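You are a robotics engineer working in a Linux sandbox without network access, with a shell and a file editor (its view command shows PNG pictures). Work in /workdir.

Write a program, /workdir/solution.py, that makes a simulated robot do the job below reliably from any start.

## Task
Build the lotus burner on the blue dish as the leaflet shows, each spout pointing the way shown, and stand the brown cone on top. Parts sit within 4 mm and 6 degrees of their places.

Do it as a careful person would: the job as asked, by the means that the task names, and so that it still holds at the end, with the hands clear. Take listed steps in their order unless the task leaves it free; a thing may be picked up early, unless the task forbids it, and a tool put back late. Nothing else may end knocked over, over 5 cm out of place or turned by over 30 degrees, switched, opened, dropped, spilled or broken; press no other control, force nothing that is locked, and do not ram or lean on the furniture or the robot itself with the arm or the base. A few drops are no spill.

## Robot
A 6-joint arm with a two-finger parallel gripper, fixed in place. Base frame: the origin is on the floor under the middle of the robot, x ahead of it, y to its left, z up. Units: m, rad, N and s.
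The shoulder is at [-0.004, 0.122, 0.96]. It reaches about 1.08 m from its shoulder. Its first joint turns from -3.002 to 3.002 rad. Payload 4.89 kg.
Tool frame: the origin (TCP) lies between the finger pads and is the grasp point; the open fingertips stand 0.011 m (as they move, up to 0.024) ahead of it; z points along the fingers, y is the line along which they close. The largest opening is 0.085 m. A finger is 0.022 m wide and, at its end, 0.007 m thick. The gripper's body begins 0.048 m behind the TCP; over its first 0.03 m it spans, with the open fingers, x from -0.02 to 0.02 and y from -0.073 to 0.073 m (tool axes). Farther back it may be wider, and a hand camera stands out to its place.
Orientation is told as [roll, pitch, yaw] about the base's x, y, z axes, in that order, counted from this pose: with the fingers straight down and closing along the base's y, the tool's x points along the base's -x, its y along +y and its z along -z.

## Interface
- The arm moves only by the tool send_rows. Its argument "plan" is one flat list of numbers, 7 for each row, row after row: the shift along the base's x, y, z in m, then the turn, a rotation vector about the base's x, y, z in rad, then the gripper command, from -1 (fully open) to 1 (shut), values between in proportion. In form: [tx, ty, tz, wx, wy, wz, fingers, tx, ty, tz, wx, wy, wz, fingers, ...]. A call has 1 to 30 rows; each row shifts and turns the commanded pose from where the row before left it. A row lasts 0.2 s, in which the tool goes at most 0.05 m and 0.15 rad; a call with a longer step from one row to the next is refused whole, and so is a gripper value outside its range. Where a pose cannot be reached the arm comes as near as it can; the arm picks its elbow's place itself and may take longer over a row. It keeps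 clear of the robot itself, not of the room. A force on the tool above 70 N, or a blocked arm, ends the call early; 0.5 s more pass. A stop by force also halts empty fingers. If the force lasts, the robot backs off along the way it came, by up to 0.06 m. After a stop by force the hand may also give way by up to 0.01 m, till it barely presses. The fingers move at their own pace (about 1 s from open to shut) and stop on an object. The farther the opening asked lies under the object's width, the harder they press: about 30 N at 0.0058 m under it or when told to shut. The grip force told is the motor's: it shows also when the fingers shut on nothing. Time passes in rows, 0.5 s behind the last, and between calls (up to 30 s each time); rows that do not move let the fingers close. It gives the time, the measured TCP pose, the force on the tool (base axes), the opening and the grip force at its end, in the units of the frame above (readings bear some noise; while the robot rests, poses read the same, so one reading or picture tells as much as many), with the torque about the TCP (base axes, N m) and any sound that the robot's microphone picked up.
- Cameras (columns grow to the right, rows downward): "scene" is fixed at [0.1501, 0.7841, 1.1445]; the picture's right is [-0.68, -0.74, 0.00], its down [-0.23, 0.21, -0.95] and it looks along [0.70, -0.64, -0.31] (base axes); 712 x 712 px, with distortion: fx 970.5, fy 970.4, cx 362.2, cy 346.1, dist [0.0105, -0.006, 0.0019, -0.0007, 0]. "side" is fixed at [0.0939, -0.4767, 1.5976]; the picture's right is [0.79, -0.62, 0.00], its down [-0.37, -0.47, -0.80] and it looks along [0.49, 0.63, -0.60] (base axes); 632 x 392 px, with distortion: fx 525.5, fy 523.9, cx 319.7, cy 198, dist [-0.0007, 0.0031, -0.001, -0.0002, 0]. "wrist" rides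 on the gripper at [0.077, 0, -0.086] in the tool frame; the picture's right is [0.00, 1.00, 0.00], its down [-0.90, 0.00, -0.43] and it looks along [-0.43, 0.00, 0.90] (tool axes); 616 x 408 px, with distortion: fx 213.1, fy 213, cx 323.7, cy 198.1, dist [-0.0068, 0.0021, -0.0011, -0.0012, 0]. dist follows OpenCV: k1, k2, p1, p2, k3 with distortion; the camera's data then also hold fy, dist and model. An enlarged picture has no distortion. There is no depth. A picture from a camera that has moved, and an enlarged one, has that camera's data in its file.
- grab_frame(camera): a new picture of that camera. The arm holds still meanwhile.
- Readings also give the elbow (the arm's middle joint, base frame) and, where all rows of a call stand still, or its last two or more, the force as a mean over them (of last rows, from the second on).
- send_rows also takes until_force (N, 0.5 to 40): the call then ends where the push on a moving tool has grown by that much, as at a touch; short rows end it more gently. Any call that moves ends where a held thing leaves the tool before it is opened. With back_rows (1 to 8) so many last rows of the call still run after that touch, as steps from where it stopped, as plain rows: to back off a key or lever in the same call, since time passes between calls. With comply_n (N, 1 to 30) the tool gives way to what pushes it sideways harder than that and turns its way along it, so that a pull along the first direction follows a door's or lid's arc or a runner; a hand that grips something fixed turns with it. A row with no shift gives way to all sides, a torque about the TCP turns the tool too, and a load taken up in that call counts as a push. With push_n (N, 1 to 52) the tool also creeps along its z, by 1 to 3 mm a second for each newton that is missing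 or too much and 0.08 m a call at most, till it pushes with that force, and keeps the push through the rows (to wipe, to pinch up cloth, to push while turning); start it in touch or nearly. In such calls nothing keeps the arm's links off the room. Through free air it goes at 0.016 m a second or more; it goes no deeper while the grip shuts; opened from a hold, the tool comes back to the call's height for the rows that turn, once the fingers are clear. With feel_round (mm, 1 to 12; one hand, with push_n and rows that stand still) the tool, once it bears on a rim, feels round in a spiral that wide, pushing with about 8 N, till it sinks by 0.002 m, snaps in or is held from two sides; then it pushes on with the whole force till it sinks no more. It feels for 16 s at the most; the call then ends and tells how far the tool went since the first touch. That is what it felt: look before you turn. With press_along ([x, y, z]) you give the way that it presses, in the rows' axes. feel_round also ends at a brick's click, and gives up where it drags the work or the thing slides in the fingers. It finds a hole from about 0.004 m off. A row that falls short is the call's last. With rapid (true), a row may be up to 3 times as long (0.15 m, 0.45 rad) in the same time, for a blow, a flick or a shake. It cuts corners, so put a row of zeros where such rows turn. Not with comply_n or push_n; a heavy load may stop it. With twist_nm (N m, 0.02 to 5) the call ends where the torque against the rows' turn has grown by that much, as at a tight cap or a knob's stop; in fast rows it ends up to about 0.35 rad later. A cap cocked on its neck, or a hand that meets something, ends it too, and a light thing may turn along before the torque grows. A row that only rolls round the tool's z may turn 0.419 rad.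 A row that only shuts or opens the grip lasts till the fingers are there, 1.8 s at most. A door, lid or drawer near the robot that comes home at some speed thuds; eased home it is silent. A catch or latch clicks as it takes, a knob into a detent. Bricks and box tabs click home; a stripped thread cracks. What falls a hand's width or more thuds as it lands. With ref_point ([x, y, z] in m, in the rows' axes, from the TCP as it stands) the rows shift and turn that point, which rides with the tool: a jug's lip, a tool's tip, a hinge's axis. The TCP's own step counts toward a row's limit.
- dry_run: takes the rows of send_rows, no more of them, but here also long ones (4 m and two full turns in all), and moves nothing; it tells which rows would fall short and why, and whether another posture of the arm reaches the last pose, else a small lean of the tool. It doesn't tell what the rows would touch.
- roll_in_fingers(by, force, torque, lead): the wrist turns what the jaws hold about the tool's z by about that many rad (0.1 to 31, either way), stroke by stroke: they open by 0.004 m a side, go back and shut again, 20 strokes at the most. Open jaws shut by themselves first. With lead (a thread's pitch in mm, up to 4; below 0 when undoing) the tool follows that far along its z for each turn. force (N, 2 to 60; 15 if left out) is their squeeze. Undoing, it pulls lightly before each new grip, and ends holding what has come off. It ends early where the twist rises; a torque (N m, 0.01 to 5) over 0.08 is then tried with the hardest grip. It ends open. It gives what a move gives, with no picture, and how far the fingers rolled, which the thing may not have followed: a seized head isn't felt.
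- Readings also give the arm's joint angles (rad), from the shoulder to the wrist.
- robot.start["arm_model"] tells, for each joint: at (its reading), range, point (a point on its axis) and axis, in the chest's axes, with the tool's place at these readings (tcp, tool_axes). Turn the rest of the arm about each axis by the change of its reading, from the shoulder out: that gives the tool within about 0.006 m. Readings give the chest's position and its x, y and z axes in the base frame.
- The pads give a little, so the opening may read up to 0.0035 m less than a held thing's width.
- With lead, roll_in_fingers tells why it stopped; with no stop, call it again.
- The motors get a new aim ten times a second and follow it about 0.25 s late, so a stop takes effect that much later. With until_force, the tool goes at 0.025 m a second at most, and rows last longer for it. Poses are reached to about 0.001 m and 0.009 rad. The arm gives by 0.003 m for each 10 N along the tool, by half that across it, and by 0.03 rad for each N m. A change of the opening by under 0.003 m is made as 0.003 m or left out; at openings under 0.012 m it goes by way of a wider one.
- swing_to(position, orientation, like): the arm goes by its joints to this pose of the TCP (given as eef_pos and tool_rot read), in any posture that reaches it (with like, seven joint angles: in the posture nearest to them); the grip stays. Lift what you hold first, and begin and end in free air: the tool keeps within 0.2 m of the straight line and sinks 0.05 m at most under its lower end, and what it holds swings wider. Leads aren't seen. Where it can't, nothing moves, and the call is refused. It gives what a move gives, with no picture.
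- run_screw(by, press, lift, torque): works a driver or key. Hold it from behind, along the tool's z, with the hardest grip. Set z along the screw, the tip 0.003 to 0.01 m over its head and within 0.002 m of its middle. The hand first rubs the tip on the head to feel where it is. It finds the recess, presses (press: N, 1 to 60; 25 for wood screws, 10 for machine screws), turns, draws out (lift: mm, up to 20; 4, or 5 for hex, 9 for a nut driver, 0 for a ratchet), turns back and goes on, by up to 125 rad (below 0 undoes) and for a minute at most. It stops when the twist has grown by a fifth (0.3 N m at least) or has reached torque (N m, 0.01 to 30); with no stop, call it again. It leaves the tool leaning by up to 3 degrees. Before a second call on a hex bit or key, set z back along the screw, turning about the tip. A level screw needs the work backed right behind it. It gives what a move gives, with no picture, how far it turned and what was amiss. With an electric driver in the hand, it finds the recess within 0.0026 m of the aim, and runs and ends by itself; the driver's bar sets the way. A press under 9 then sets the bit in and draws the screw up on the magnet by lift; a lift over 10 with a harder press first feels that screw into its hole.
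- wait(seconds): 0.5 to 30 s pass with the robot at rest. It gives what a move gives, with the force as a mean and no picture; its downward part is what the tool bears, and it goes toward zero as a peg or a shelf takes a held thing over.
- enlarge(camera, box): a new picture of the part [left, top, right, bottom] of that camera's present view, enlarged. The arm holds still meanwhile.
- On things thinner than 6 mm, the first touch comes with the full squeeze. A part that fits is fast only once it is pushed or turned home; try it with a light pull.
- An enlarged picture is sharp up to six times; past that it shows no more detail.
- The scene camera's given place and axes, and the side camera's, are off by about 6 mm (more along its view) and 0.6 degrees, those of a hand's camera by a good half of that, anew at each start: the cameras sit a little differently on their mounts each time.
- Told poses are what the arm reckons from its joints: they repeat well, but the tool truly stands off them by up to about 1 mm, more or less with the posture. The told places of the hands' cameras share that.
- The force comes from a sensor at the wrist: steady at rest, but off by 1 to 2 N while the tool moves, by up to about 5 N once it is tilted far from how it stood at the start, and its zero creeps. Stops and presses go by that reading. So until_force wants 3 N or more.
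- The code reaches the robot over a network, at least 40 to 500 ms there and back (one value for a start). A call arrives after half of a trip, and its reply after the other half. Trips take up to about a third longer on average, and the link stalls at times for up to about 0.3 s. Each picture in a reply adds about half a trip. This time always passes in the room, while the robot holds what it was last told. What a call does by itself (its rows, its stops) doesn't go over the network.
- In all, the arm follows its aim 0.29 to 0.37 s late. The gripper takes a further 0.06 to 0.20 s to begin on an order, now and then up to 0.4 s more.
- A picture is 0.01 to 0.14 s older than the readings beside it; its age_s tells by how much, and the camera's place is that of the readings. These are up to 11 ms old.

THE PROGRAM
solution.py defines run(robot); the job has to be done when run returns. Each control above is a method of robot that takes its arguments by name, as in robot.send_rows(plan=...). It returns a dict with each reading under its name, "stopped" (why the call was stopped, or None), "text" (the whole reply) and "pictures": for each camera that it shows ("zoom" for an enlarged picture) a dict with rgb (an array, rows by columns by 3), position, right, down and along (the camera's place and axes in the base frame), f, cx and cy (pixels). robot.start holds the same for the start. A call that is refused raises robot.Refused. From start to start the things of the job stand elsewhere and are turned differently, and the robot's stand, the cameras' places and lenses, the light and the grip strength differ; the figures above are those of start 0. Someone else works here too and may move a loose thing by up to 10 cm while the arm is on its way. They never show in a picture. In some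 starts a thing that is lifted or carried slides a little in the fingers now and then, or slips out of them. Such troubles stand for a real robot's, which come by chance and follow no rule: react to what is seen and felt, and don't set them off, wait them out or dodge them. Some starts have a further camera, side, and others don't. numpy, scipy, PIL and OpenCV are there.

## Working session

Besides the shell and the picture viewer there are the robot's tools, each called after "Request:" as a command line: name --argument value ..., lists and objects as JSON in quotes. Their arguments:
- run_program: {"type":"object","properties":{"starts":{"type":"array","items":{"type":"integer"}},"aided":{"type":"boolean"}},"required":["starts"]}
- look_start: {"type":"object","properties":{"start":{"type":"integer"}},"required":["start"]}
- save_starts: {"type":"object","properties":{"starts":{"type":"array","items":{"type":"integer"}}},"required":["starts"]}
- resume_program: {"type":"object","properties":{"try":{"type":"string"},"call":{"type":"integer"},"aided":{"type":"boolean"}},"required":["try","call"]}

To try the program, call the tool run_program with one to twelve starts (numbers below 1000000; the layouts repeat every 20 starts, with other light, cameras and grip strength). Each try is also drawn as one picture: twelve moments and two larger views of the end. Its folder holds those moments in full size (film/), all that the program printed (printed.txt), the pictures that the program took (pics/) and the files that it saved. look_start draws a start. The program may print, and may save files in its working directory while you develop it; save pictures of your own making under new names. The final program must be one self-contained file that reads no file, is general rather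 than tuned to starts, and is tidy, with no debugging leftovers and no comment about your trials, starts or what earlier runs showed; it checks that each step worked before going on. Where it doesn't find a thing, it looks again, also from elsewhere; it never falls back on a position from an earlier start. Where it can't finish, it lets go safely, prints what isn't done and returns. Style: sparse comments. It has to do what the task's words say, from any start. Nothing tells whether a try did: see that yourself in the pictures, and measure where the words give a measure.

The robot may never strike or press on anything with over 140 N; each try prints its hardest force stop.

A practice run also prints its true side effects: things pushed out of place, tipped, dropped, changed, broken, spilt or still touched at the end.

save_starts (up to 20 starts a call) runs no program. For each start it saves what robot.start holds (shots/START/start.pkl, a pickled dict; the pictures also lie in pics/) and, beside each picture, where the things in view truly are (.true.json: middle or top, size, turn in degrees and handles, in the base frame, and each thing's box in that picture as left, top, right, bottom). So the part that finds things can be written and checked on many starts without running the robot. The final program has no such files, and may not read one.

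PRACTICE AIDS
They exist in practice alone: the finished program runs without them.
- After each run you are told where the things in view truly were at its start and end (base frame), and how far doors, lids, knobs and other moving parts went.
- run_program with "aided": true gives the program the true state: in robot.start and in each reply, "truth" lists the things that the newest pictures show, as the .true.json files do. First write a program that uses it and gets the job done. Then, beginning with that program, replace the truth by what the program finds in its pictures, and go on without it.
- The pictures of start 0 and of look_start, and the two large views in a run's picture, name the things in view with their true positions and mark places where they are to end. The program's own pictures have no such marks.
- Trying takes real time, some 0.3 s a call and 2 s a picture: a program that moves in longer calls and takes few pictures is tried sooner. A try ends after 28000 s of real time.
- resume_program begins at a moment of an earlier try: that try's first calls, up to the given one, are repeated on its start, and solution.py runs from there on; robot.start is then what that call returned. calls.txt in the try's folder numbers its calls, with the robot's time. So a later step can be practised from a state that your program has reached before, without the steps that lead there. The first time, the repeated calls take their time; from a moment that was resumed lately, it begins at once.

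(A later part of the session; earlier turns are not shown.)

```bash
cd /workdir && sed -n 1,520p solution.py
```

```text
"""Builds the lotus burner: stems into the dish, bowls onto the stems, the cone on top."""
import itertools

import cv2
import numpy as np
from scipy.ndimage import binary_closing, binary_dilation, binary_opening, maximum_filter1d, minimum_filter1d
from scipy.optimize import least_squares
from scipy.spatial import KDTree
from scipy.spatial.transform import Rotation

MM = 0.001
DEG = np.pi / 180
UP = np.array([0.0, 0.0, 1.0])


class Trouble(Exception):
    """A step went wrong and has to be taken again."""

    weight = 1


class DeadEnd(Trouble):
    """Trying again is not likely to help."""

    weight = 5


# ---------------------------------------------------------------- geometry

def turn(vector):
    return Rotation.from_rotvec(vector).as_matrix()


def rotvec(matrix):
    return Rotation.from_matrix(matrix).as_rotvec()


def about_z(angle):
    return turn([0.0, 0.0, angle])


def wrap(angle):
    return (angle + np.pi) % (2 * np.pi) - np.pi


def length(v):
    return np.linalg.norm(v, axis=-1)


def unit(v):
    return v / (length(v)[..., None] + 1e-12)


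def span(reach, step):
    return np.arange(-round(reach / step), round(reach / step) + 1) * step


def lattice(x=(0,), y=(0,), z=(0,), roll=(0,), pitch=(0,), yaw=(0,)):
    return np.array(list(itertools.product(x, y, z, roll, pitch, yaw)), float)


class Pose:
    def __init__(self, p, R=None):
        self.p = np.array(p, float)
        self.R = np.eye(3) if R is None else np.array(R, float)

    def __call__(self, points):
        return np.asarray(points) @ self.R.T + self.p

    def __mul__(self, other):
        return Pose(self(other.p), self.R @ other.R)

    def inverse(self):
        return Pose(-self.p @ self.R, self.R.T)

    def shifted(self, shift):
        return Pose(self.p + shift, self.R)

    def at_height(self, z):
        return Pose([*self.p[:2], z], self.R)

    def varied(self, frame, x):
        """Shifted by x[:3] and turned by x[3:], both in that frame."""
        R = turn(frame.R @ x[3:])
        return Pose(frame(x[:3]) + R @ (self.p - frame.p), R @ self.R)

    @property
    def axis(self):
        return self.R[:, 2]

    @property
    def heading(self):
        return np.arctan2(self.R[1, 0], self.R[0, 0])

    @property
    def tilt(self):
        return np.arccos(np.clip(self.R[2, 2], -1, 1))


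def close(a, b, distance, angle):
    return length(a.p - b.p) < distance and length(rotvec(a.R @ b.R.T)) < angle


def ring(radius, z, n=24, centre=(0, 0), phase=0.0):
    a = phase + np.arange(n) * 2 * np.pi / n
    return np.c_[centre[0] + radius * np.cos(a), centre[1] + radius * np.sin(a), np.full(n, z)]


def circle(radius, z, n=24, centre=(0, 0)):
    """Edge samples are rows of a point and the edge's direction there."""
    return np.c_[ring(radius, z, n, centre), ring(1.0, 0.0, n, phase=np.pi / 2)]


def polyline(corners, n, weights=None):
    """n edge samples along a chain of corners, shared out by the links' lengths or weights."""
    links = np.diff(corners, axis=0)
    way = np.r_[0, np.cumsum(length(links) if weights is None else weights)]
    at = np.interp((np.arange(n) + 0.5) / n * way[-1], way, np.arange(len(way)))
    i = at.astype(int)
    return np.c_[corners[i] + links[i] * (at - i)[:, None], unit(links[i])]


def block(low, high, step):
    axes = [np.linspace(a, b, int(np.ceil((b - a) / step)) + 1) for a, b in zip(low, high)]
    return np.stack(np.meshgrid(*axes), -1).reshape(-1, 3)


# ---------------------------------------------------------------- pictures

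# Mean and spread of log(R/G), log(B/G) and log(G), counted from the table's wood.
COLOURS = {
    "wood": ((0.0, 0.0, -0.1), (0.04, 0.07, 0.35)),
    "white": ((-0.17, 0.29, 0.4), (0.06, 0.08, 0.35)),
    "blue": ((-0.42, 0.38, -0.6), (0.2, 0.1, 0.4)),
    "green": ((-0.42, 0.02, -0.15), (0.16, 0.11, 0.4)),
    "yellow": ((-0.05, -0.36, 0.1), (0.045, 0.16, 0.3)),
    "pink": ((0.15, 0.27, 0.0), (0.1, 0.08, 0.4)),
    "brass": ((0.16, -0.9, -0.2), (0.11, 0.35, 0.5)),
    "brown": ((0.13, -0.01, -1.25), (0.09, 0.14, 0.42)),
}


class View:
    """A picture with the pose of its camera."""

    def __init__(self, picture, mount=np.zeros(6)):
        self.rgb = picture["rgb"].astype(np.float32)
        self.size = np.array(self.rgb.shape[1::-1])
        self.f, self.centre = picture["f"], np.array([picture["cx"], picture["cy"]])
        u, _, vt = np.linalg.svd(np.array([picture["right"], picture["down"], picture["along"]]).T)
        self.told = Pose(picture["position"], u @ vt)
        self.remount(mount)
        self.smooth = cv2.GaussianBlur(16 * np.sqrt(self.rgb + 8), (0, 0), 0.8)
        self.hand, self.masks = [], None
        self.hide([])

    def remount(self, mount):
        self.eye = self.told * Pose(mount[:3], turn(mount[3:]))

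    def project(self, points):
        q = (points - self.eye.p) @ self.eye.R
        return q[..., :2] / np.maximum(q[..., 2:], 0.01) * self.f + self.centre

    def scale(self, point):
        return self.f / max((point - self.eye.p) @ self.eye.axis, 0.01)

    def hide(self, bodies):
        """Leaves out what lies behind the hand and these convex bodies."""
        self.hidden = np.zeros(self.rgb.shape[:2], np.float32)
        for points in self.hand + bodies:
            if ((points - self.eye.p) @ self.eye.axis).min() > 0.01:
                cv2.fillConvexPoly(self.hidden, cv2.convexHull(self.project(points).astype(np.int32)), 1.0)

    @staticmethod
    def sample(image, uv):
        flat = uv.reshape(-1, 2).astype(np.float32)
        padded = np.resize(flat, (len(flat) // 512 + 1, 512, 2))
        values = cv2.remap(image, padded, None, cv2.INTER_LINEAR, borderMode=cv2.BORDER_REPLICATE)
        return values.reshape((-1,) + image.shape[2:])[:len(flat)].reshape(uv.shape[:-1] + image.shape[2:])

    def within(self, uv):
        return ((uv > 3) & (uv < self.size - 4)).all(-1)

    def sees(self, uv):
        return self.within(uv) & (self.sample(self.hidden, uv) < 0.1)

    def mask(self, colour):
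        """How likely each pixel is to have that colour."""
        if self.masks is None:
            r, g, b = cv2.split(np.log(cv2.GaussianBlur(self.rgb, (0, 0), 0.8) + 4))
            tone = np.dstack([r - g, b - g, g])
            pixels, wood = tone[::4, ::4].reshape(-1, 3), np.array([0.18, -0.33, 4.8])
            for window in (0.14, 0.1, 0.07):
                near = pixels[(np.abs(pixels - wood) < (window, 1.5 * window, 0.8)).all(1)]
                wood = np.median(near, 0) if len(near) > 0.02 * len(pixels) else wood
            tone -= wood
            odds = {name: np.exp(-0.5 * (((tone - mean) / spread) ** 2).sum(2)) / np.prod(spread)
                    for name, (mean, spread) in COLOURS.items()}
            total = sum(odds.values()) + 0.02
            self.masks = {name: (odd / total).astype(np.float32) for name, odd in odds.items()}
        return self.masks[colour]

    def evidence(self, shape):
        """At half size: 1 where the shape's colour is, -1 where not, 0 where something else may be in front."""
        gaps = np.ones((2 * int(self.f / 160) + 1,) * 2)
        patch = cv2.morphologyEx((self.mask(shape.colour) > 0.5).astype(np.uint8), cv2.MORPH_CLOSE, gaps)
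        if shape.has_spout:
            cv2.fillPoly(patch, cv2.findContours(patch, cv2.RETR_EXTERNAL, cv2.CHAIN_APPROX_SIMPLE)[0], 1)
        signs = np.where(self.hidden > 0, patch * (shape.colour != "brass"), 2.0 * patch - 1)
        return cv2.pyrDown(signs.astype(np.float32))

    def outline(self, pose, points, n):
        """Edge samples round a convex body, as this camera sees it; long straight sides get few."""
        uv = self.project(pose(points))
        order = cv2.convexHull(uv.astype(np.float32), returnPoints=False).ravel()
        order = np.r_[order, order[0]]
        links = length(np.diff(uv[order], axis=0))
        return polyline(points[order], n, np.minimum(links, 1.3 * min(cv2.minAreaRect(uv.astype(np.float32))[1])))

    def normals(self, pose, edges):
        points = pose(edges[:, :3])
        uv = self.project(points)
        along = unit(self.project(points + 1e-4 * edges[:, 3:] @ pose.R.T) - uv)
        return uv, along[:, ::-1] * [-1, 1]

    def find_edges(self, uv, normal, reach):
        """The offset along each normal to the best edge within reach, and its strength."""
        steps = np.arange(-np.ceil(reach) - 1, np.ceil(reach) + 1.01, 0.5)
        profile = sum(self.sample(self.smooth, (uv + k * normal[:, ::-1] * [-1, 1])[:, None]
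                                  + steps[:, None] * normal[:, None]) for k in (-2, 0, 2)) / 3
        slope = length(profile[:, 2:] - profile[:, :-2])
        before, here, after, steps = slope[:, :-2], slope[:, 1:-1], slope[:, 2:], steps[2:-2]
        merit = ((here > before) & (here >= after)) * np.sqrt(here) * np.exp(-(steps / reach) ** 2)
        best = np.arange(len(uv)), merit.argmax(1)
        bend = np.minimum(before[best] - 2 * here[best] + after[best], -1e-6)
        offset = steps[best[1]] + np.clip(0.25 * (before[best] - after[best]) / bend, -0.5, 0.5)
        return offset, here[best] * (merit[best] > 0)


def fit_edges(views, edges_in, place, x, reaches, prior):
    """Adjusts x till the model place(x) lies on the pictures' edges; also tells the share that does."""
    x, share = np.array(x, float), 0.0
    for reach in reaches:
        pose, found, visible = place(x), [], 0
        for view in views:
            edges = edges_in(view, pose)
            uv, normal = view.normals(pose, edges)
            pixels = max(1.5, reach * view.scale(pose.p))
            offset, strength = view.find_edges(uv, normal, pixels)
            seen = view.sees(uv + pixels * normal) & view.sees(uv - pixels * normal)
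            ok, visible = seen & (strength > 1.5), visible + seen.sum()
            found.append((view, edges[ok, :3], (uv + offset[:, None] * normal)[ok], normal[ok],
                          max(0.5, pixels / 4)))

        def misfit(y):
            at = place(y)
            return np.concatenate([((v.project(at(points)) - uv) * normal).sum(1) / spread
                                   for v, points, uv, normal, spread in found])

        def cost(y):
            r = misfit(y)
            return np.r_[np.sign(r) * np.sqrt(np.log1p(r * r)), prior(y)]

        if len(misfit(x)) < 3 * len(x):
            return x, 0.0
        x = least_squares(cost, x, x_scale=MM, max_nfev=10).x
        share = (np.abs(misfit(x)) < 2).sum() / max(visible, 1)
    return x, share


def refine(views, shape, pose, frame, spreads, reaches=(1.5 * MM, 0.8 * MM, 0.5 * MM)):
    """Fits the pose to the edges; spreads tell how far it may be off in that frame (0: not at all)."""
    spreads = np.array(spreads, float)
    free = np.eye(6)[:, spreads > 0]
    x, share = fit_edges(views, shape.edges, lambda y: pose.varied(frame, free @ y), np.zeros(free.shape[1]),
                         reaches, lambda y: 3 * y / spreads[spreads > 0])
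    return pose.varied(frame, free @ x), share


def scan(views, shape, pose, frame, moves, by_colour=False, costs=0.0):
    """The best of these moves of the pose in that frame, and its merit: 0 to 1, less the move's cost."""
    turns, merit, count = turn(moves[:, 3:]), 0.0, 0.0
    for view in views:
        edges = shape.outline(view, pose) if by_colour else shape.edges(view, pose)
        points = pose(edges[:, :3])
        across = unit(np.cross(edges[:, 3:] @ pose.R.T, points - view.eye.p))
        across *= np.sign((across * (points - pose(shape.middle))).sum(1))[:, None]
        across *= 1.5 * MM if by_colour else max(0.6 * MM, 1 / view.scale(pose.p))
        inner, outer = (view.project(frame(frame.inverse()(points + side * across) @ turns.transpose(0, 2, 1)
                                           + moves[:, None, :3])) for side in (-1, 1))
        step = length(view.sample(view.smooth, inner) - view.sample(view.smooth, outer))
        step = np.sqrt(np.minimum(step / 30, 1))
        if by_colour:
            step *= view.sample(view.mask(shape.colour), inner)
        seen = view.sees(inner) & view.sees(outer)
        merit, count = merit + (step * seen).mean(1), count + seen.mean(1)
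    merit = merit / np.maximum(count, 0.6) - costs
    return pose.varied(frame, moves[merit.argmax()]), merit.max()


def match(views, shape, pose):
    return scan(views, shape, pose, pose, lattice())[1]


def colour_share(views, colour, spots, points):
    """For each spot, how much of the points round it have that colour."""
    total, count = 0.0, 0.0
    for view in views:
        uv = view.project(spots[:, None] + points)
        seen = view.sees(uv)
        total, count = total + (view.sample(view.mask(colour), uv) * seen).mean(1), count + seen.mean(1)
    return total / np.maximum(count, 0.7)


def peaks(spots, values, least, apart, n):
    """Indices of the best spots, no two of them close together."""
    values, best = values.copy(), []
    while len(best) < n and len(values) and values.max() > least:
        best.append(values.argmax())
        values[length(spots - spots[best[-1]]) < apart] = 0
    return best


class Silhouettes:
    """Fits a shape to the patches of its colour, however it lies."""

    def __init__(self, views, shape, point):
        self.views, self.shape, self.point = views, shape, point
        self.evidence = [view.evidence(shape) for view in views]

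    def drawings(self, pose):
        """For each view: its evidence, the shape's silhouette and a pixel's width in metres."""
        pieces = [pose(piece) for piece in self.shape.pieces]
        for view, evidence in zip(self.views, self.evidence):
            drawn = np.zeros(evidence.shape, np.uint8)
            for piece in pieces:
                cv2.fillConvexPoly(drawn, cv2.convexHull((8 * view.project(piece)).astype(np.int32)), 1, shift=4)
            yield evidence, drawn, 2 / view.scale(self.point)

    def merit(self, pose):
        return sum(cv2.mean(evidence, drawn)[0] * cv2.countNonZero(drawn) * pixel ** 2
                   for evidence, drawn, pixel in self.drawings(pose))

    def quality(self, pose):
        """Up to 1, where the colour fills the silhouette and ends there."""
        inside, around = [0.0], [0.0]
        for evidence, drawn, pixel in self.drawings(pose):
            gaps = cv2.distanceTransform(1 - drawn, cv2.DIST_L2, 3) * pixel
            inside = np.r_[inside, evidence[gaps == 0]]
            around = np.r_[around, evidence[(gaps > 4 * MM) & (gaps < 15 * MM)] > 0]
        return inside.mean() - 2 * around.mean()

    def climb(self, pose, steps, freedoms=6):
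        """Improves the pose by ever smaller moves about its middle."""
        moves = np.diag([1, 1, 1] + [2 / max(self.shape.height, 2 * self.shape.radius)] * 3)[:freedoms]
        best = self.merit(pose)
        for step in steps:
            before = -np.inf
            while best > before:
                before = best
                for move in step * np.vstack([moves, -moves]):
                    trial = pose.varied(Pose(pose(self.shape.middle), pose.R), move)
                    best, pose = max((best, pose), (self.merit(trial), trial), key=lambda t: t[0])
        return pose

    def spin(self, pose):
        spins = span(np.pi * self.shape.has_spout, 12 * DEG)
        return max((pose * Pose(np.zeros(3), about_z(a)) for a in spins), key=self.merit)

    def search(self):
        leans = [(0, 0), (180, 0)] + list(itertools.product((50, 95), range(0, 360, 40)))
        turns = [about_z(heading * DEG) @ turn([0, tilt * DEG, 0]) for tilt, heading in leans]
        poses = [self.climb(Pose(self.point - R @ self.shape.middle, R), (8 * MM, 4 * MM), 5) for R in turns]
        poses = [self.climb(self.spin(pose), (2 * MM, MM)) for pose in sorted(poses, key=self.merit)[-5:]]
        return self.climb(self.spin(max(poses, key=self.merit)), (2 * MM, MM, 0.5 * MM, 0.25 * MM))


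# ---------------------------------------------------------------- the kit

class Shape:
    """A round thing with its origin in the middle of its foot; the profile is (radius, height) in mm.

    A part also has its width in the fingers, the height of the fingertips when it is taken standing (tips),
    the heights at which it is taken lying (waists), the angles between the fingers and its axis at which they
    hold it firmly (leans) and the tilts at which it can be set down (rests), both in degrees.
    """

    has_spout = False
    leans = range(0, 151, 5)

    def __init__(self, name, colour, profile, sides=48):
        self.name, self.colour = name, colour
        radii, levels = np.array(profile).T * MM
        self.radius, self.height = radii.max(), levels[-1]
        self.middle = UP * (levels[0] + levels[-1]) / 2
        self.hull = np.vstack([ring(r, z, sides) for r, z in zip(radii, levels)])
        self.solid = np.vstack([ring(np.interp(z, levels, radii), z, 8 + int(self.radius / MM))
                                for z in np.arange(self.height, levels[0] - MM, -4 * MM)])
        self.core = np.outer(np.linspace(0.3, 0.95, 10), UP * self.height)
        self.marks, self.pieces = np.zeros((0, 6)), [self.hull[::max(sides // 16, 1)]]
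        self.pose, self.held, self.placed, self.in_doubt = None, False, False, False

    def lost(self, how):
        self.placed, self.in_doubt = False, True
        return Trouble(f"the {self.name} {how}")

    def outline(self, view, pose):
        return view.outline(pose, self.hull, 60)

    def edges(self, view, pose):
        from_above = pose.inverse()(view.eye.p)[2] > self.height
        return np.vstack([self.outline(view, pose), self.marks if from_above else self.marks[:0]])

    def body(self):
        return self.pose(self.solid)

    def ways_round(self):
        """Its pose, and any other that comes to the same."""
        return [self.pose]

    @property
    def fallen(self):
        return self.pose is not None and self.pose.tilt > DEG

    def pin_down(self, views, pose):
        """Fits it upright, from a place that is right to a few millimetres."""
        if self.has_spout:
            spins = span(np.pi, 3 * DEG)
            spouts = pose(turn(np.outer(spins, UP)) @ self.spout.mean(0))
            shown = maximum_filter1d(colour_share(views, self.colour, spouts, ring(2 * MM, 0, 4)), 15, mode="wrap")
            moves = lattice(span(1.6 * MM, 0.8 * MM), span(1.6 * MM, 0.8 * MM), yaw=spins)
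            pose = scan(views, self, pose, pose, moves, costs=-0.1 * np.resize(shown, len(moves)))[0]
        moves = lattice(span(2 * MM, 0.4 * MM), span(2 * MM, 0.4 * MM), yaw=span(3 * DEG * self.has_spout, DEG))
        pose = scan(views, self, pose, pose, moves)[0]
        return refine(views, self, pose, pose, [0.01, 0.01, 0, 0, 0, 0.1 * self.has_spout], (0.8 * MM, 0.5 * MM))[0]

    def standing(self, view):
        """Its pose near the known one, and whether the view bears that out."""
        moves = lattice(span(12 * MM, MM), span(12 * MM, MM))
        pose, merit = scan([view], self, self.pose, self.pose, moves, True)
        pose = self.pin_down([view], pose)
        return pose, merit > 0.4 and match([view], self, pose) > 0.7

    def in_hand(self, view, tool):
        """The same between the fingers, where it may have slid or swung."""
        pose, spin = self.pose, self.has_spout
        for moves in (lattice(span(3 * MM, 1.5 * MM), [0], np.arange(-6, 24) * MM, pitch=span(24 * DEG, 4 * DEG),
                              yaw=span(12 * DEG * spin, 4 * DEG)),
                      lattice(span(2 * MM, 0.5 * MM), span(0.5 * MM, 0.5 * MM), span(2 * MM, 0.5 * MM),
                              pitch=span(3 * DEG, 1.5 * DEG), yaw=span(4 * DEG * spin, 2 * DEG))):
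            frame = Pose(pose(UP * (self.tips + self.height) / 2), tool.R)
            costs = np.minimum(np.abs(moves) @ [10, 0, 10, 0, 0.3, 0], 0.05)
            costs += np.abs(moves[:, 4:]) @ [0.3 * (not spin), 0.6]
            pose = scan([view], self, pose, frame, moves, costs=costs)[0]
        fits = [refine([view], self, pose.varied(frame, swing), frame, [0.002, 0.001, 0.002, 0.01, 0.03, 0.004 * spin])
                for swing in lattice(pitch=span(4 * DEG * spin, 4 * DEG))]
        pose = max(fits, key=lambda t: t[1])[0]
        return pose, match([view], self, pose) > 0.7

    def sits(self, base, seat, depth, spout=0.0):
        """Its foot goes depth deep into its base, to the point seat there; spout is told in the dish's axes."""
        self.base, self.seat, self.depth = base, np.array(seat), depth
        self.place = Pose(base.place(seat), about_z(spout))
        return self


class Dish(Shape):
    SOCKETS = np.array([(4, -10), (30, 29), (-17, 34)]) * MM
    PEBBLES = np.array([(-52, -12, 12.3, 11), (-40, -32, 11.3, 8)]) * MM
    FLOOR = 9 * MM

    def __init__(self):
        super().__init__("blue dish", "blue", [(80, 0), (85, 21)], 96)
        self.marks = np.vstack(
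            [circle(84.95 * MM, 20.75 * MM, 48), circle(80.35 * MM, 22 * MM, 72)]
            + [circle(r, z, 24, (x, y)) for x, y, z, r in self.PEBBLES]
            + [circle(r * MM, z * MM, 20, at) for at in self.SOCKETS
               for r, z in ((12.5, 29), (8.25, 29), (6.25, 27))])
        self.solid = np.vstack(
            [self.solid, ring(80 * MM, 22 * MM, 120), ring(78 * MM, 14 * MM, 120)]
            + [ring(r * MM, z * MM, 20, at) for at in self.SOCKETS
               for r, z in ((8, 29), (12.5, 29), (12.5, 22), (12.5, 15))]
            + [ring(k * r, z + up * r, 12, (x, y)) for x, y, z, r in self.PEBBLES for k, up in ((1, 0), (0.6, 0.6))])
        self.place = Pose(np.zeros(3))

    def edges(self, view, pose):
        return self.marks


class Stem(Shape):
    def __init__(self, name, height):
        super().__init__(name, "brass", [(5, 0), (5.9, 1.3), (5.9, height - 1.3), (5, height)])
        self.marks = circle(4.8 * MM, self.height, 24)
        self.width, self.tips = 12 * MM, max(self.height - 50 * MM, 25 * MM)
        self.waists, self.rests = np.linspace(0, self.height, 9), (0, 90)

    def ways_round(self):
        return [self.pose, self.pose * Pose(UP * self.height, turn([np.pi, 0, 0]))]

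    def outline(self, view, pose):
        """The foot of a standing stem may be in a hole."""
        edges = view.outline(pose, self.hull, 80)
        return edges if pose.tilt > 0.3 else edges[edges[:, 2] > min(26 * MM, 0.45 * self.height)]

    def by_top(self, view, shifts):
        """Its sides mirror the room, but its top is a smooth disc with a sharp rim, yellow or glaring."""
        rings = np.array([view.sample(view.smooth, view.project(self.pose(ring(r * MM, self.height)) + shifts[:, None]))
                          for r in (3.3, 4.1, 4.45, 4.8, 5.15, 5.5)])
        steps = length(np.diff(rings, axis=0))
        inside, rim = steps[0], steps[1:].max(0)
        red, green, blue = rings[1].mean(1).T
        merit = (rim / (rim + inside + 4)).mean(1) * np.minimum(4 - 4 * blue / green + (red > 235), 1)
        near = length(shifts - shifts[merit.argmax()]) < 2 * MM
        shift = np.average(shifts, 0, near * np.exp(30 * (merit - merit.max())))
        return self.pose.shifted(shift), merit.max() > 0.62

    def standing(self, view):
        pose, seen = self.by_top(view, lattice(span(12 * MM, 0.4 * MM), span(12 * MM, 0.4 * MM))[:, :3])
        pose, share = refine([view], self, pose, pose, [0.001, 0.001, 0, 0, 0, 0], (0.6 * MM, 0.4 * MM))
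        return pose, seen and share > 0.2
```

```bash
cd /workdir && sed -n 520,1040p solution.py
```

```text
        return pose, seen and share > 0.2

    def in_hand(self, view, tool):
        shifts = lattice(y=span(1.5 * MM, 0.3 * MM), z=np.arange(-10, 52, 0.5) * MM)[:, :3]
        return self.by_top(view, shifts @ tool.R.T)


class Bowl(Shape):
    """Twelve-sided, on a collar, with its spout along x."""

    has_spout = True

    def __init__(self, colour, r, with_ring=False):
        super().__init__(colour + " bowl", colour, [(r - 0.3, 18), (r + 0.1, 29.3), (r - 0.8, 30)], 12)
        side = np.array([(r - 1, 7.05, 27.7), (r + 10.7, 4.3, 27.5)]) * MM
        spout = polyline(np.vstack([side, side[::-1] * [1, -1, 1]]), 36)
        if with_ring:
            inside = [circle(15.8 * MM, 24.8 * MM, 28), circle(12.8 * MM, 23 * MM, 28)]
        else:
            inside = [polyline(np.array([(4, y, 19.5), (r - 8, y, 19.5)]) * MM @ about_z(a * DEG), 4)
                      for a in np.arange(22.5, 360, 45) for y in (-0.45, 0.45)]
        self.marks = np.vstack([polyline(ring((r - 3) * MM, 29.5 * MM, 12)[1:], 44), spout] + inside)
        self.core = ring((r - 2) * MM, 28 * MM, 12)
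        self.spout = spout[4:-4:2, :3]
        collar = np.vstack([ring(11.5 * MM, z, 16) for z in (0, 18 * MM)])
        self.pieces += [collar, np.vstack([side, side * [1, -1, 1], side * [1, 1, 0.7], side * [1, -1, 0.7]])]
        self.solid = np.vstack([self.solid, collar, self.spout, self.spout - UP * 8 * MM])
        self.width, self.tips, self.waists, self.rests = (2 * r - 1) * MM, 7 * MM, [24 * MM], (0, 50, 68, 80, 180)


class Cone(Shape):
    leans = (0, 5, 10, 15, 85, 90, 95, 100, 105)

    def __init__(self):
        super().__init__("brown cone", "brown", [(11.6, 0), (11.3, 5), (6.3, 34), (3.8, 40)])
        self.width, self.tips = 20 * MM, 16.5 * MM
        self.waists, self.rests = np.array([13, 16, 19]) * MM, (0, 26, 100)


def kit():
    """The dish, and the parts in the leaflet's order."""
    dish = Dish()
    stems = [Stem(name + " stem", height).sits(dish, [*socket, dish.FLOOR], 20 * MM)
             for name, height, socket in zip(("short", "medium", "long"), (46, 82, 118), dish.SOCKETS)]
    bowls = [bowl.sits(stem, UP * (stem.height - 14 * MM), 14 * MM, spout * DEG) for bowl, stem, spout in
             zip((Bowl("green", 29), Bowl("yellow", 26), Bowl("pink", 23, True)), stems, (-108, -123.7, -6.1))]
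    return dish, stems + bowls + [Cone().sits(bowls[-1], UP * 18 * MM, 12 * MM)]


# ---------------------------------------------------------------- the arm

DOWN = np.diag([-1.0, 1.0, -1.0])
WIDEST = 85 * MM
SHOULDER = np.array([0.06, 0.0, 0.96])
WRIST_ASIDE = 0.107


def fingertip(opening):
    """How far the fingertips stand ahead of the TCP."""
    return 0.011 + 0.92 * (np.sqrt(0.05715 ** 2 - (opening / 2 - 0.005) ** 2) - 0.043)


def hand_boxes(narrow, wide):
    """The room the hand takes between two openings: corners of boxes in the tool's frame, for y > 0."""
    a, b, tip = narrow / 2 / MM, wide / 2 / MM, fingertip(narrow) / MM
    return np.array([[(-11, a, tip - 6), (11, b + 7, tip)],
                     [(-11, a, tip - 38), (11, b + 13, tip - 6)],
                     [(-20, a, -66), (20, b + 32, tip - 36)],
                     [(-20, 0, -70), (20, max(b + 32, 50), -48)],
                     [(-20, 0, -110), (20, 62 + 0.3 * b, -62)],
                     [(-57, 0, -125), (100, 15, -79)],
                     [(-40, 0, -170), (40, 40, -85)],
                     [(-60, 0, -300), (60, 60, -170)]]) * MM


def clearance(tool, boxes, points):
    q = tool.inverse()(points[length(points - tool.p) < 0.3])
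    q[:, 1] = np.abs(q[:, 1])
    return min(length(np.maximum(np.maximum(low - q, q - high), 0)).min(initial=0.1) for low, high in boxes)


def lowest_point(tool, boxes):
    up = tool.R[2] * [1, -np.sign(tool.R[2, 1]), 1]
    return tool.p[2] + (np.array(boxes) * up).min(1).sum(1).min()


def upright(position, yaw, pitch=0.0):
    return Pose(position, about_z(yaw) @ turn([0, pitch, 0]) @ DOWN)


def bearing(position):
    """About the angle of the arm's first joint when the tool is there."""
    x, y, _ = position - SHOULDER
    return np.arctan2(y, x) - np.arcsin(WRIST_ASIDE / max(np.hypot(x, y), 0.2))


def lean_and_yaw(tool):
    """The yaw is counted so that it doesn't jump within the last joint's range."""
    lean = unit(np.cross(tool.axis, UP)) * (np.pi - tool.tilt)
    yaw = Pose(tool.p, turn(-lean) @ tool.R @ DOWN).heading
    return np.r_[lean, bearing(tool.p) + wrap(yaw - bearing(tool.p))]


def wrist_joints(tool):
    """The middles of the three housings behind the hand, the forearm's end last."""
    wrist = tool([0, 0, -0.242])
    left = about_z(bearing(wrist))[:, 1]
    inner = wrist - 0.1 * unit(np.cross(tool.axis, left))
    return np.array([wrist, inner, inner - WRIST_ASIDE * left])


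def wrist_clearance(tool, points):
    return length(points[:, None] - wrist_joints(tool)).min(initial=1.0) - 0.07


def headroom(tool):
    """How far the arm could lift the tool from there; below 0 if it is out of reach."""
    *flat, z = wrist_joints(tool)[2] - SHOULDER
    return np.sqrt(max(0.808 ** 2 - np.dot(flat, flat), 0)) - abs(z)


def way_out(tool):
    """As near to straight up as open fingers can go past a thing between them."""
    return unit(UP - tool.R[2, 1] * tool.R[:, 1])


def wrist_allows(tool):
    *lean, yaw = lean_and_yaw(tool)
    return abs(yaw - bearing(tool.p)) < 2.85 - 0.5 * length(np.array(lean))


def path(start, end, step=0.04):
    a, b = np.r_[start.p, lean_and_yaw(start)], np.r_[end.p, lean_and_yaw(end)]
    rows = max(length((b - a)[:3]) / step, (length((b - a)[3:6]) + abs(b[6] - a[6])) / 0.14)
    return [Pose(x[:3], turn(x[3:6]) @ about_z(x[6]) @ DOWN) for x in np.linspace(a, b, int(rows) + 2)]


def through(corners, step):
    poses = corners[:1]
    for corner in corners[1:]:
        if not close(corner, poses[-1], MM, 0.01):
            poses += path(poses[-1], corner, step)[1:]
    return poses


class Arm:
    def __init__(self, robot):
        self.robot, self.state = robot, robot.start
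        self.grip = 1 - 2 * min(self.width, WIDEST) / WIDEST
        self.lens = View(robot.start["pictures"]["wrist"])
        self.camera = self.pose.inverse() * self.lens.told
        self.mount = np.zeros(6)
        self.held, self.hold, self.gripped = None, None, None

    @property
    def pose(self):
        return Pose(self.state["eef_pos"], Rotation.from_euler("xyz", self.state["tool_rot"]).as_matrix() @ DOWN)

    @property
    def width(self):
        return self.state["width"]

    @property
    def force(self):
        return np.array(self.state["contact_force"])

    def send(self, poses, **guards):
        """Goes through the poses from the first one on; False if it was stopped."""
        rows = [[*(b.p - a.p), *rotvec(b.R @ a.R.T), self.grip] for a, b in zip(poses, poses[1:])]
        for i in range(0, len(rows), 30):
            reply = self.robot.send_rows(plan=np.ravel(rows[i:i + 30]).tolist(), **guards)
            self.state = self.robot.wait(seconds=0.5) if reply["stopped"] else reply
            self.check_hold()
            if reply["stopped"]:
                return False
            if "out of reach" in reply["text"] and length(self.pose.p - poses[:i + 31][-1].p) > 3 * MM:
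                raise Trouble("the arm fell short")
        return True

    def check_hold(self):
        part = self.held
        if not part:
            return
        part.pose = self.pose * self.hold
        if abs(self.width - self.gripped) > 4 * MM:
            self.state = self.robot.wait(seconds=1.0)
            self.gripped = self.width
            if self.width > 3 * MM:
                raise Trouble(f"the {part.name} has shifted in the fingers")
            self.held, part.held = None, False
            raise part.lost("slipped out of the fingers")

    def follow(self, poses):
        if not self.send(poses):
            raise Trouble("the arm was stopped on its way")

    def move(self, target, step=0.04):
        self.follow(path(self.pose, target, step))

    def feel(self, shift, force=4, step=3 * MM):
        """Goes on in a straight line; False if it touched something."""
        return self.send(path(self.pose, self.pose.shifted(shift), step), until_force=force)

    def align(self, target, point=np.zeros(3)):
        """Brings the tool to the target, and that point of the tool's frame closely so."""
        self.move(target, 0.015)
        for _ in range(3):
            error = target(point) - self.pose(point)
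            if length(error[:2]) < 0.5 * MM and abs(error[2]) < 1.5 * MM:
                break
            self.move(self.pose.shifted(0.6 * error))

    def open_to(self, opening):
        self.grip = 1 - 2 * float(np.clip(opening, 0, WIDEST)) / WIDEST
        self.send([self.pose] * 2)
        self.send([self.pose] * 2)

    def grasp(self, part):
        self.open_to(0)
        if not -6 * MM < self.width - part.width < 4 * MM:
            raise part.lost("was not gripped properly")
        hold = self.pose.inverse() * part.pose
        self.held, self.hold, self.gripped = part, Pose(hold.p * [1, 0, 1], hold.R), self.width
        part.held, part.placed = True, False

    def release(self, play):
        self.held.held, self.held = False, None
        self.open_to(self.width + play)

    def picture(self, box):
        reply = self.robot.enlarge(camera="wrist", box=[int(v) for v in box])
        view = View(reply["pictures"]["zoom"], self.mount)
        for low, high in hand_boxes(self.width, self.width)[:4]:
            corners = block([0, low[1] + MM, low[2]], high + MM, 1.0)
            view.hand += [self.pose(corners), self.pose(corners * [1, -1, 1])]
        view.hide([])
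        return view

    def close_up(self, points, margin=12 * MM):
        """An enlarged picture that takes in these points."""
        self.lens.told = self.pose * self.camera
        self.lens.remount(self.mount)
        uv, margin = self.lens.project(points), margin * self.lens.scale(points.mean(0))
        low = np.clip(uv.min(0) - margin, 0, self.lens.size - 60)
        return self.picture([*low, *np.clip(uv.max(0) + margin, low + 60, self.lens.size)])

    def overview(self, half_width=0.32):
        width, height = self.lens.size
        return self.picture([(0.52 - half_width) * width, 0, min(0.52 + half_width, 1) * width,
                             min(2 * half_width, 1) * height])


# ---------------------------------------------------------------- what stands where

class Bench:
    """Keeps track of the things on the table and moves the hand among them."""

    def __init__(self, robot):
        self.robot, self.arm = robot, Arm(robot)
        self.dish, self.parts = kit()
        self.table = 0.74
        self.fixtures, self.bare = {}, None
        self.calibrated = False

    def known(self, but=None):
        return [t for t in [self.dish] + self.parts if t.pose is not None and t is not but]

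    def obstacles(self, but=None):
        bodies = [thing.body() for thing in self.known(but) if not thing.held]
        return np.vstack([np.zeros((0, 3)), *bodies, *self.fixtures.values()])

    def travel(self, target):
        """Goes there over what is in the way. A load is carried no higher than it has to be."""
        arm, start, points = self.arm, self.arm.pose, self.obstacles()
        boxes, way = list(hand_boxes(arm.width, arm.width)), path(start, target, 0.015 if arm.held else 0.03)
        if arm.held:
            load = arm.hold(arm.held.solid)
            load[:, 1] = np.abs(load[:, 1])
            boxes.append((load.min(0) * [1, 0, 1], load.max(0) - 0.025 * arm.pose.R[2].clip(None, 0)))
        heights = []
        for pose, ceiling in zip(way, minimum_filter1d([pose.p[2] + headroom(pose) - 0.01 for pose in way], 5)):
            z = self.table + 0.03 + pose.p[2] - lowest_point(pose, boxes)
            z = z if arm.held else max(z, min(max(start.p[2], target.p[2], self.table + 0.15), ceiling))
            while z < self.table + 0.33 and min(clearance(pose.at_height(z), boxes, points),
                                                wrist_clearance(pose.at_height(z), points)) < 0.015:
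                z += 0.008
            heights.append(z)
        heights = maximum_filter1d(heights, 3)
        heights[[0, -1]] = np.maximum(heights[[0, -1]], [start.p[2], target.p[2]])
        heights = np.minimum(np.maximum.accumulate(heights), np.maximum.accumulate(heights[::-1])[::-1])
        corners = [start]
        for pose, z in zip(way, heights):
            top = max(z, corners[-1].p[2])
            corners += [corners[-1].at_height(top), pose.at_height(top), pose.at_height(z)]
        arm.follow(through(corners + [target], 0.02 if arm.held else 0.04))

    def look_down(self, spot, yaw=0.0):
        tool = upright([*(spot - about_z(yaw) @ [0.055, 0, 0])[:2], self.table + 0.28], yaw)
        while headroom(tool) < 0.03:
            tool = tool.shifted(-0.01 * unit(tool.p * [1, 1, 0]))
        self.travel(tool)
        return self.arm.overview()

    def face(self, point, yaw, pitch=0.0, distance=0.2):
        """Brings the camera about that far from the point, if the arm can do that; False if not."""
        tool, points = upright(np.zeros(3), yaw, pitch), self.obstacles()
        boxes = hand_boxes(self.arm.width, self.arm.width)
        for far in distance + np.arange(0, 0.15, 0.02):
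            target = tool.shifted(point - tool(self.arm.camera.p + far * unit(np.array([-0.2, 0, 1]))))
            room = min(clearance(target, boxes, points), wrist_clearance(target, points))
            if room > 0.02 and headroom(target) > 0.01 and wrist_allows(target):
                self.travel(target)
                return True
        return False

    def uncover(self, views, thing):
        """Leaves out of the views what may stand in front of the thing."""
        def covers(other, eye):
            if thing.pose is None or thing is self.dish:
                return True
            gap = (other.pose(other.middle) - thing.pose(thing.middle)) * [1, 1, 0]
            if length(gap) < other.radius + thing.radius or other.held:
                return other.body()[:, 2].max() > thing.body()[:, 2].max()
            return (eye - thing.pose(thing.middle)) @ unit(gap) > thing.radius

        for view in views:
            view.hide([t.body() for t in self.known(thing) if t is not self.dish and covers(t, view.eye.p)])

    # The dish

    def dish_spots(self, views, low, high, step, n):
        spots = block([*low, self.table], [*high, self.table], step)
        inside = np.vstack([ring(0.076, 0.018, 16), ring(0.05, 0.01, 8)])
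        merit = colour_share(views, "blue", spots, inside) * colour_share(views, "wood", spots, ring(0.115, 0, 16))
        return spots[peaks(spots, merit, 0.25, 0.1, n)]

    def dish_guesses(self):
        if self.dish.pose is not None:
            yield self.dish.pose.p
        for camera in [name for name in self.robot.start["pictures"] if name != "wrist"][::-1]:
            view = View(self.robot.grab_frame(camera=camera)["pictures"][camera])
            yield from (p for p in self.dish_spots([view], (0.3, -0.7), (0.92, 0.7), 0.01, 2) if length(p[:2]) < 0.97)
        for y in (0.1, 0.35, -0.15, -0.4):
            yield np.array([0.65, y, self.table])

    def find_dish(self):
        for guess in self.dish_guesses():
            for _ in range(2):
                view = self.look_down(guess)
                self.uncover([view], self.dish)
                spots = self.dish_spots([view], guess[:2] - 0.25, guess[:2] + 0.25, 0.005, 1)
                if not len(spots):
                    break
                if length((spots[0] - guess)[:2]) < 0.07 and self.fit_dish(view, spots[0]):
                    return view
                guess = spots[0]
        raise DeadEnd("the blue dish was not found")

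    def fit_dish(self, view, spot):
        dish, yaws = self.dish, span(np.pi, 2 * DEG)
        on, around = (np.vstack([ring(k * r, z, 8, (x, y)) for x, y, z, r in dish.PEBBLES]) for k in (0.5, 1.7))
        bright = [view.sample(view.smooth, view.project(spot + points @ turn(np.outer(-yaws, UP)))).mean((1, 2))
                  for points in (on, around)]
        pose = Pose(spot, about_z(yaws[np.argmax(bright[0] - bright[1])]))
        for moves in (lattice(span(9 * MM, 1.5 * MM), span(9 * MM, 1.5 * MM), span(12 * MM, 6 * MM),
                              yaw=span(8 * DEG, 2 * DEG)),
                      lattice(span(3 * MM, MM), span(3 * MM, MM), span(6 * MM, 2 * MM), yaw=span(2 * DEG, DEG))):
            pose = scan([view], dish, pose, pose, moves * [1, 1, not self.calibrated, 1, 1, 1])[0]
        pose, share = refine([view], dish, pose, pose, [0.01, 0.01, 0.01 * (not self.calibrated), 0, 0, 0.05])
        if share > 0.5:
            self.put_dish(pose)
        return share > 0.5

    def put_dish(self, pose):
        for part in self.parts:
            if part.placed:
                part.pose = pose * self.dish.pose.inverse() * part.pose
        self.dish.pose = pose

    def follow_dish(self, views):
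        dish = self.dish
        self.uncover(views, dish)
        moves = lattice(span(4 * MM, 0.8 * MM), span(4 * MM, 0.8 * MM), yaw=span(3 * DEG, DEG))
        pose = scan(views, dish, dish.pose, dish.pose, moves)[0]
        pose, share = refine(views, dish, pose, pose, [0.01, 0.01, 0, 0, 0, 0.05])
        if share > 0.55:
            self.put_dish(pose)
        return share > 0.55

    def dish_sightings(self, views, points):
        """Where these points of the dish are in each view that shows it well."""
        for view in views:
            pose = self.dish.pose
            for moves in (lattice(span(27 * MM, 1.5 * MM), span(27 * MM, 1.5 * MM), span(8 * MM, 4 * MM)),
                          lattice(span(3 * MM, MM), span(3 * MM, MM), span(4 * MM, 2 * MM), yaw=span(DEG, DEG))):
                pose = scan([view], self.dish, pose, pose, moves)[0]
            pose, share = refine([view], self.dish, pose, pose, [0.01, 0.01, 0.01, 0.02, 0.02, 0.05])
            if share > 0.7 and view.sees(view.project(pose(points))).mean() > 0.4:
                yield view, view.project(pose(points))

    def calibrate(self, views):
        """Finds how the camera sits on the hand, and the table's height, from views of the dish all round."""
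        arm, dish = self.arm, self.dish
        middle, points = dish.pose([0.006, 0.018, 0.025]), dish.marks[::12, :3]
        for yaw, pitch, distance in ((0, 0.3, 0.24), (0, -0.5, 0.25), (-1.7, 0, 0.22), (0, 0, 0.22), (1.7, 0, 0.22)):
            if self.face(middle, yaw, pitch, distance):
                views = views + [arm.close_up(middle + ring(0.06, 0), 0)]

        def place(x):
            for view in views:
                view.remount(x[4:])
            return Pose(x[:3], about_z(x[3]))

        def prior(x):
            return np.r_[x[4:7] / 0.004, x[7:] / 0.008]

        def misfit(x):
            pose = place(x)
            return np.r_[np.ravel([view.project(pose(points)) - uv for view, uv in sightings]), prior(x)]

        x = np.r_[dish.pose.p, dish.pose.heading, np.zeros(6)]
        for _ in range(2):
            sightings = list(self.dish_sightings(views, points))
            x = least_squares(misfit, x, loss="soft_l1", x_scale=MM).x
            dish.pose = place(x)
        x, share = fit_edges(views, dish.edges, place, x, (MM, 0.6 * MM, 0.5 * MM), prior)
        _, pitch, yaw = np.abs([rotvec(view.told.R @ views[0].told.R.T) for view, _ in sightings] + [0 * UP]).max(0)
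        if share < 0.55 or pitch < 0.25 or yaw < 1.2:
            raise Trouble("the views of the dish don't agree")
        dish.pose, self.table, arm.mount, self.calibrated = place(x), x[2], x[4:], True

    # The rest of the table

    def survey(self):
        """Looks over the table and finds the dish and all loose parts anew."""
        loose = [part for part in self.parts if not part.placed]
        for part in loose:
            part.pose, part.in_doubt = None, part.in_doubt or part.fallen
        views = [self.find_dish()]
        views += [self.look_down(self.dish.pose.p + [0, y, 0]) for y in (0.11, 0.24, -0.28, -0.13)]
        if not self.calibrated:
            self.calibrate(views)
            self.find_leaflet(views)
        spots = self.table_spots(views)
        patch = np.vstack([ring(0.02, 0, 6), ring(0.045, 0, 12)])
        self.bare = spots[colour_share(views, "wood", spots, patch) > 0.85]
        self.find_parts(views, spots)
        if any(part.pose is None for part in loose):
            views += [self.look_down(self.dish.pose.p + [x, y, 0]) for x, y in
                      ((0.12, -0.2), (0.12, -0.35), (0, -0.45), (-0.12, -0.25), (-0.12, 0), (-0.12, 0.2))]
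            self.find_parts(views, self.table_spots(views))
        if "rack" not in self.fixtures:
            self.find_rack()
        for part in sorted(loose, key=lambda part: -part.height):
            if part.in_doubt or part.pose is None:
                part.placed = self.at_its_place(part)
                if not part.placed:
                    self.find_anyhow(part, views)
                part.in_doubt = part.pose is None
        missing = [part.name for part in loose if part.pose is None]
        if missing:
            raise DeadEnd("not found: " + ", ".join(missing))

    def find_leaflet(self, views):
        """Its foot is where paper begins behind the dish; from there it leans back, like any paper in line with it."""
        best, leaflet = 0.35, None
        for angle in span(20 * DEG, DEG):
            axes = about_z(angle)
            feet = self.dish.pose.p + np.outer(np.arange(0.08, 0.3, 0.003), axes[:, 0])
            edge = np.outer(span(0.15, 0.02), axes[:, 1])
            merit = (colour_share(views, "white", feet + 0.004 * axes[:, 0], edge)
                     * colour_share(views, "wood", feet - 0.005 * axes[:, 0], edge))
            if merit.max() > best:
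                best, leaflet = merit.max(), Pose(feet[merit.argmax()], axes)
        if leaflet is not None:
            line = np.outer(span(0.7, 0.005), [0, 1, 0])
            paper = np.max([colour_share(views, "white", leaflet(line + [x, 0, 0]), ring(2 * MM, 0, 4))
                            for x in (0.004, 0.03, 0.06)], 0) > 0.4
            line = line[binary_dilation(binary_closing(binary_opening(paper, np.ones(13)), np.ones(17)))]
            slope = np.outer(np.arange(0, 0.31, 0.01), [np.sin(30 * DEG), 0, np.cos(30 * DEG)])
            self.fixtures["leaflet"] = leaflet((line[:, None] + slope).reshape(-1, 3))

    def find_rack(self):
        """The two longer stems stand in its middle and end holes."""
        a, b = (stem.pose for stem in self.parts[1:3])
        if a is not None and b is not None and abs(length(b.p - a.p) - 45 * MM) < 4 * MM:
            rack = Pose(a.p, about_z(np.arctan2(*(b.p - a.p)[1::-1])))
            self.fixtures["rack"] = rack(block([-0.064, -0.018, 0.006], [0.064, 0.018, 0.026], 0.005))

    def table_spots(self, views):
        """Spots all over the table in these views, but for those under the leaflet."""
        spots = block(self.dish.pose.p - [0.4, 0.65, 0], self.dish.pose.p + [0.35, 0.45, 0], 0.005)
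        spots = spots[colour_share(views, "wood", spots, ring(0.04, 0, 8)) > 0.2]
        paper = self.fixtures.get("leaflet", np.zeros((0, 3)))
        return spots[KDTree(paper[:, :2]).query(spots[:, :2])[0] > 0.005]

    def find_parts(self, views, spots):
        for part in sorted((part for part in self.parts if part.pose is None), key=lambda part: -part.height):
            self.uncover(views, part)
            halo = ring(part.radius + 12 * MM, 0.8 * part.height, 8)
            blobs = colour_share(views, part.colour, spots, part.core)
            near = spots[blobs > 0.25]
            blobs = blobs[blobs > 0.25] - 0.7 * colour_share(views, part.colour, near, halo)
            moves = lattice(span(7 * MM, MM), span(7 * MM, MM))
            tries = [scan(views, part, Pose(spot), Pose(spot), moves, True)
                     for spot in near[peaks(near, blobs, 0.15, 0.012, 8)]]
            pose, merit = max(tries, key=lambda t: t[1], default=(None, 0))
            if merit > 0.6:
                part.pose = part.pin_down(views, pose)

    def silhouettes(self, views, part, point):
        views = [view for view in views if view.within(view.project(point))]
        for view in views:
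            view.hide([thing.body() for thing in self.known(part) if thing is not self.dish])
        return Silhouettes(views, part, point)

    def credit(self, shapes, pose):
        """The quality of that pose, halved if the part would not rest on anything."""
        part = shapes.shape
        body = pose(part.solid)
        gap = min(body[:, 2].min() - self.floor(pose(part.middle)), KDTree(self.obstacles(part)).query(body)[0].min())
```

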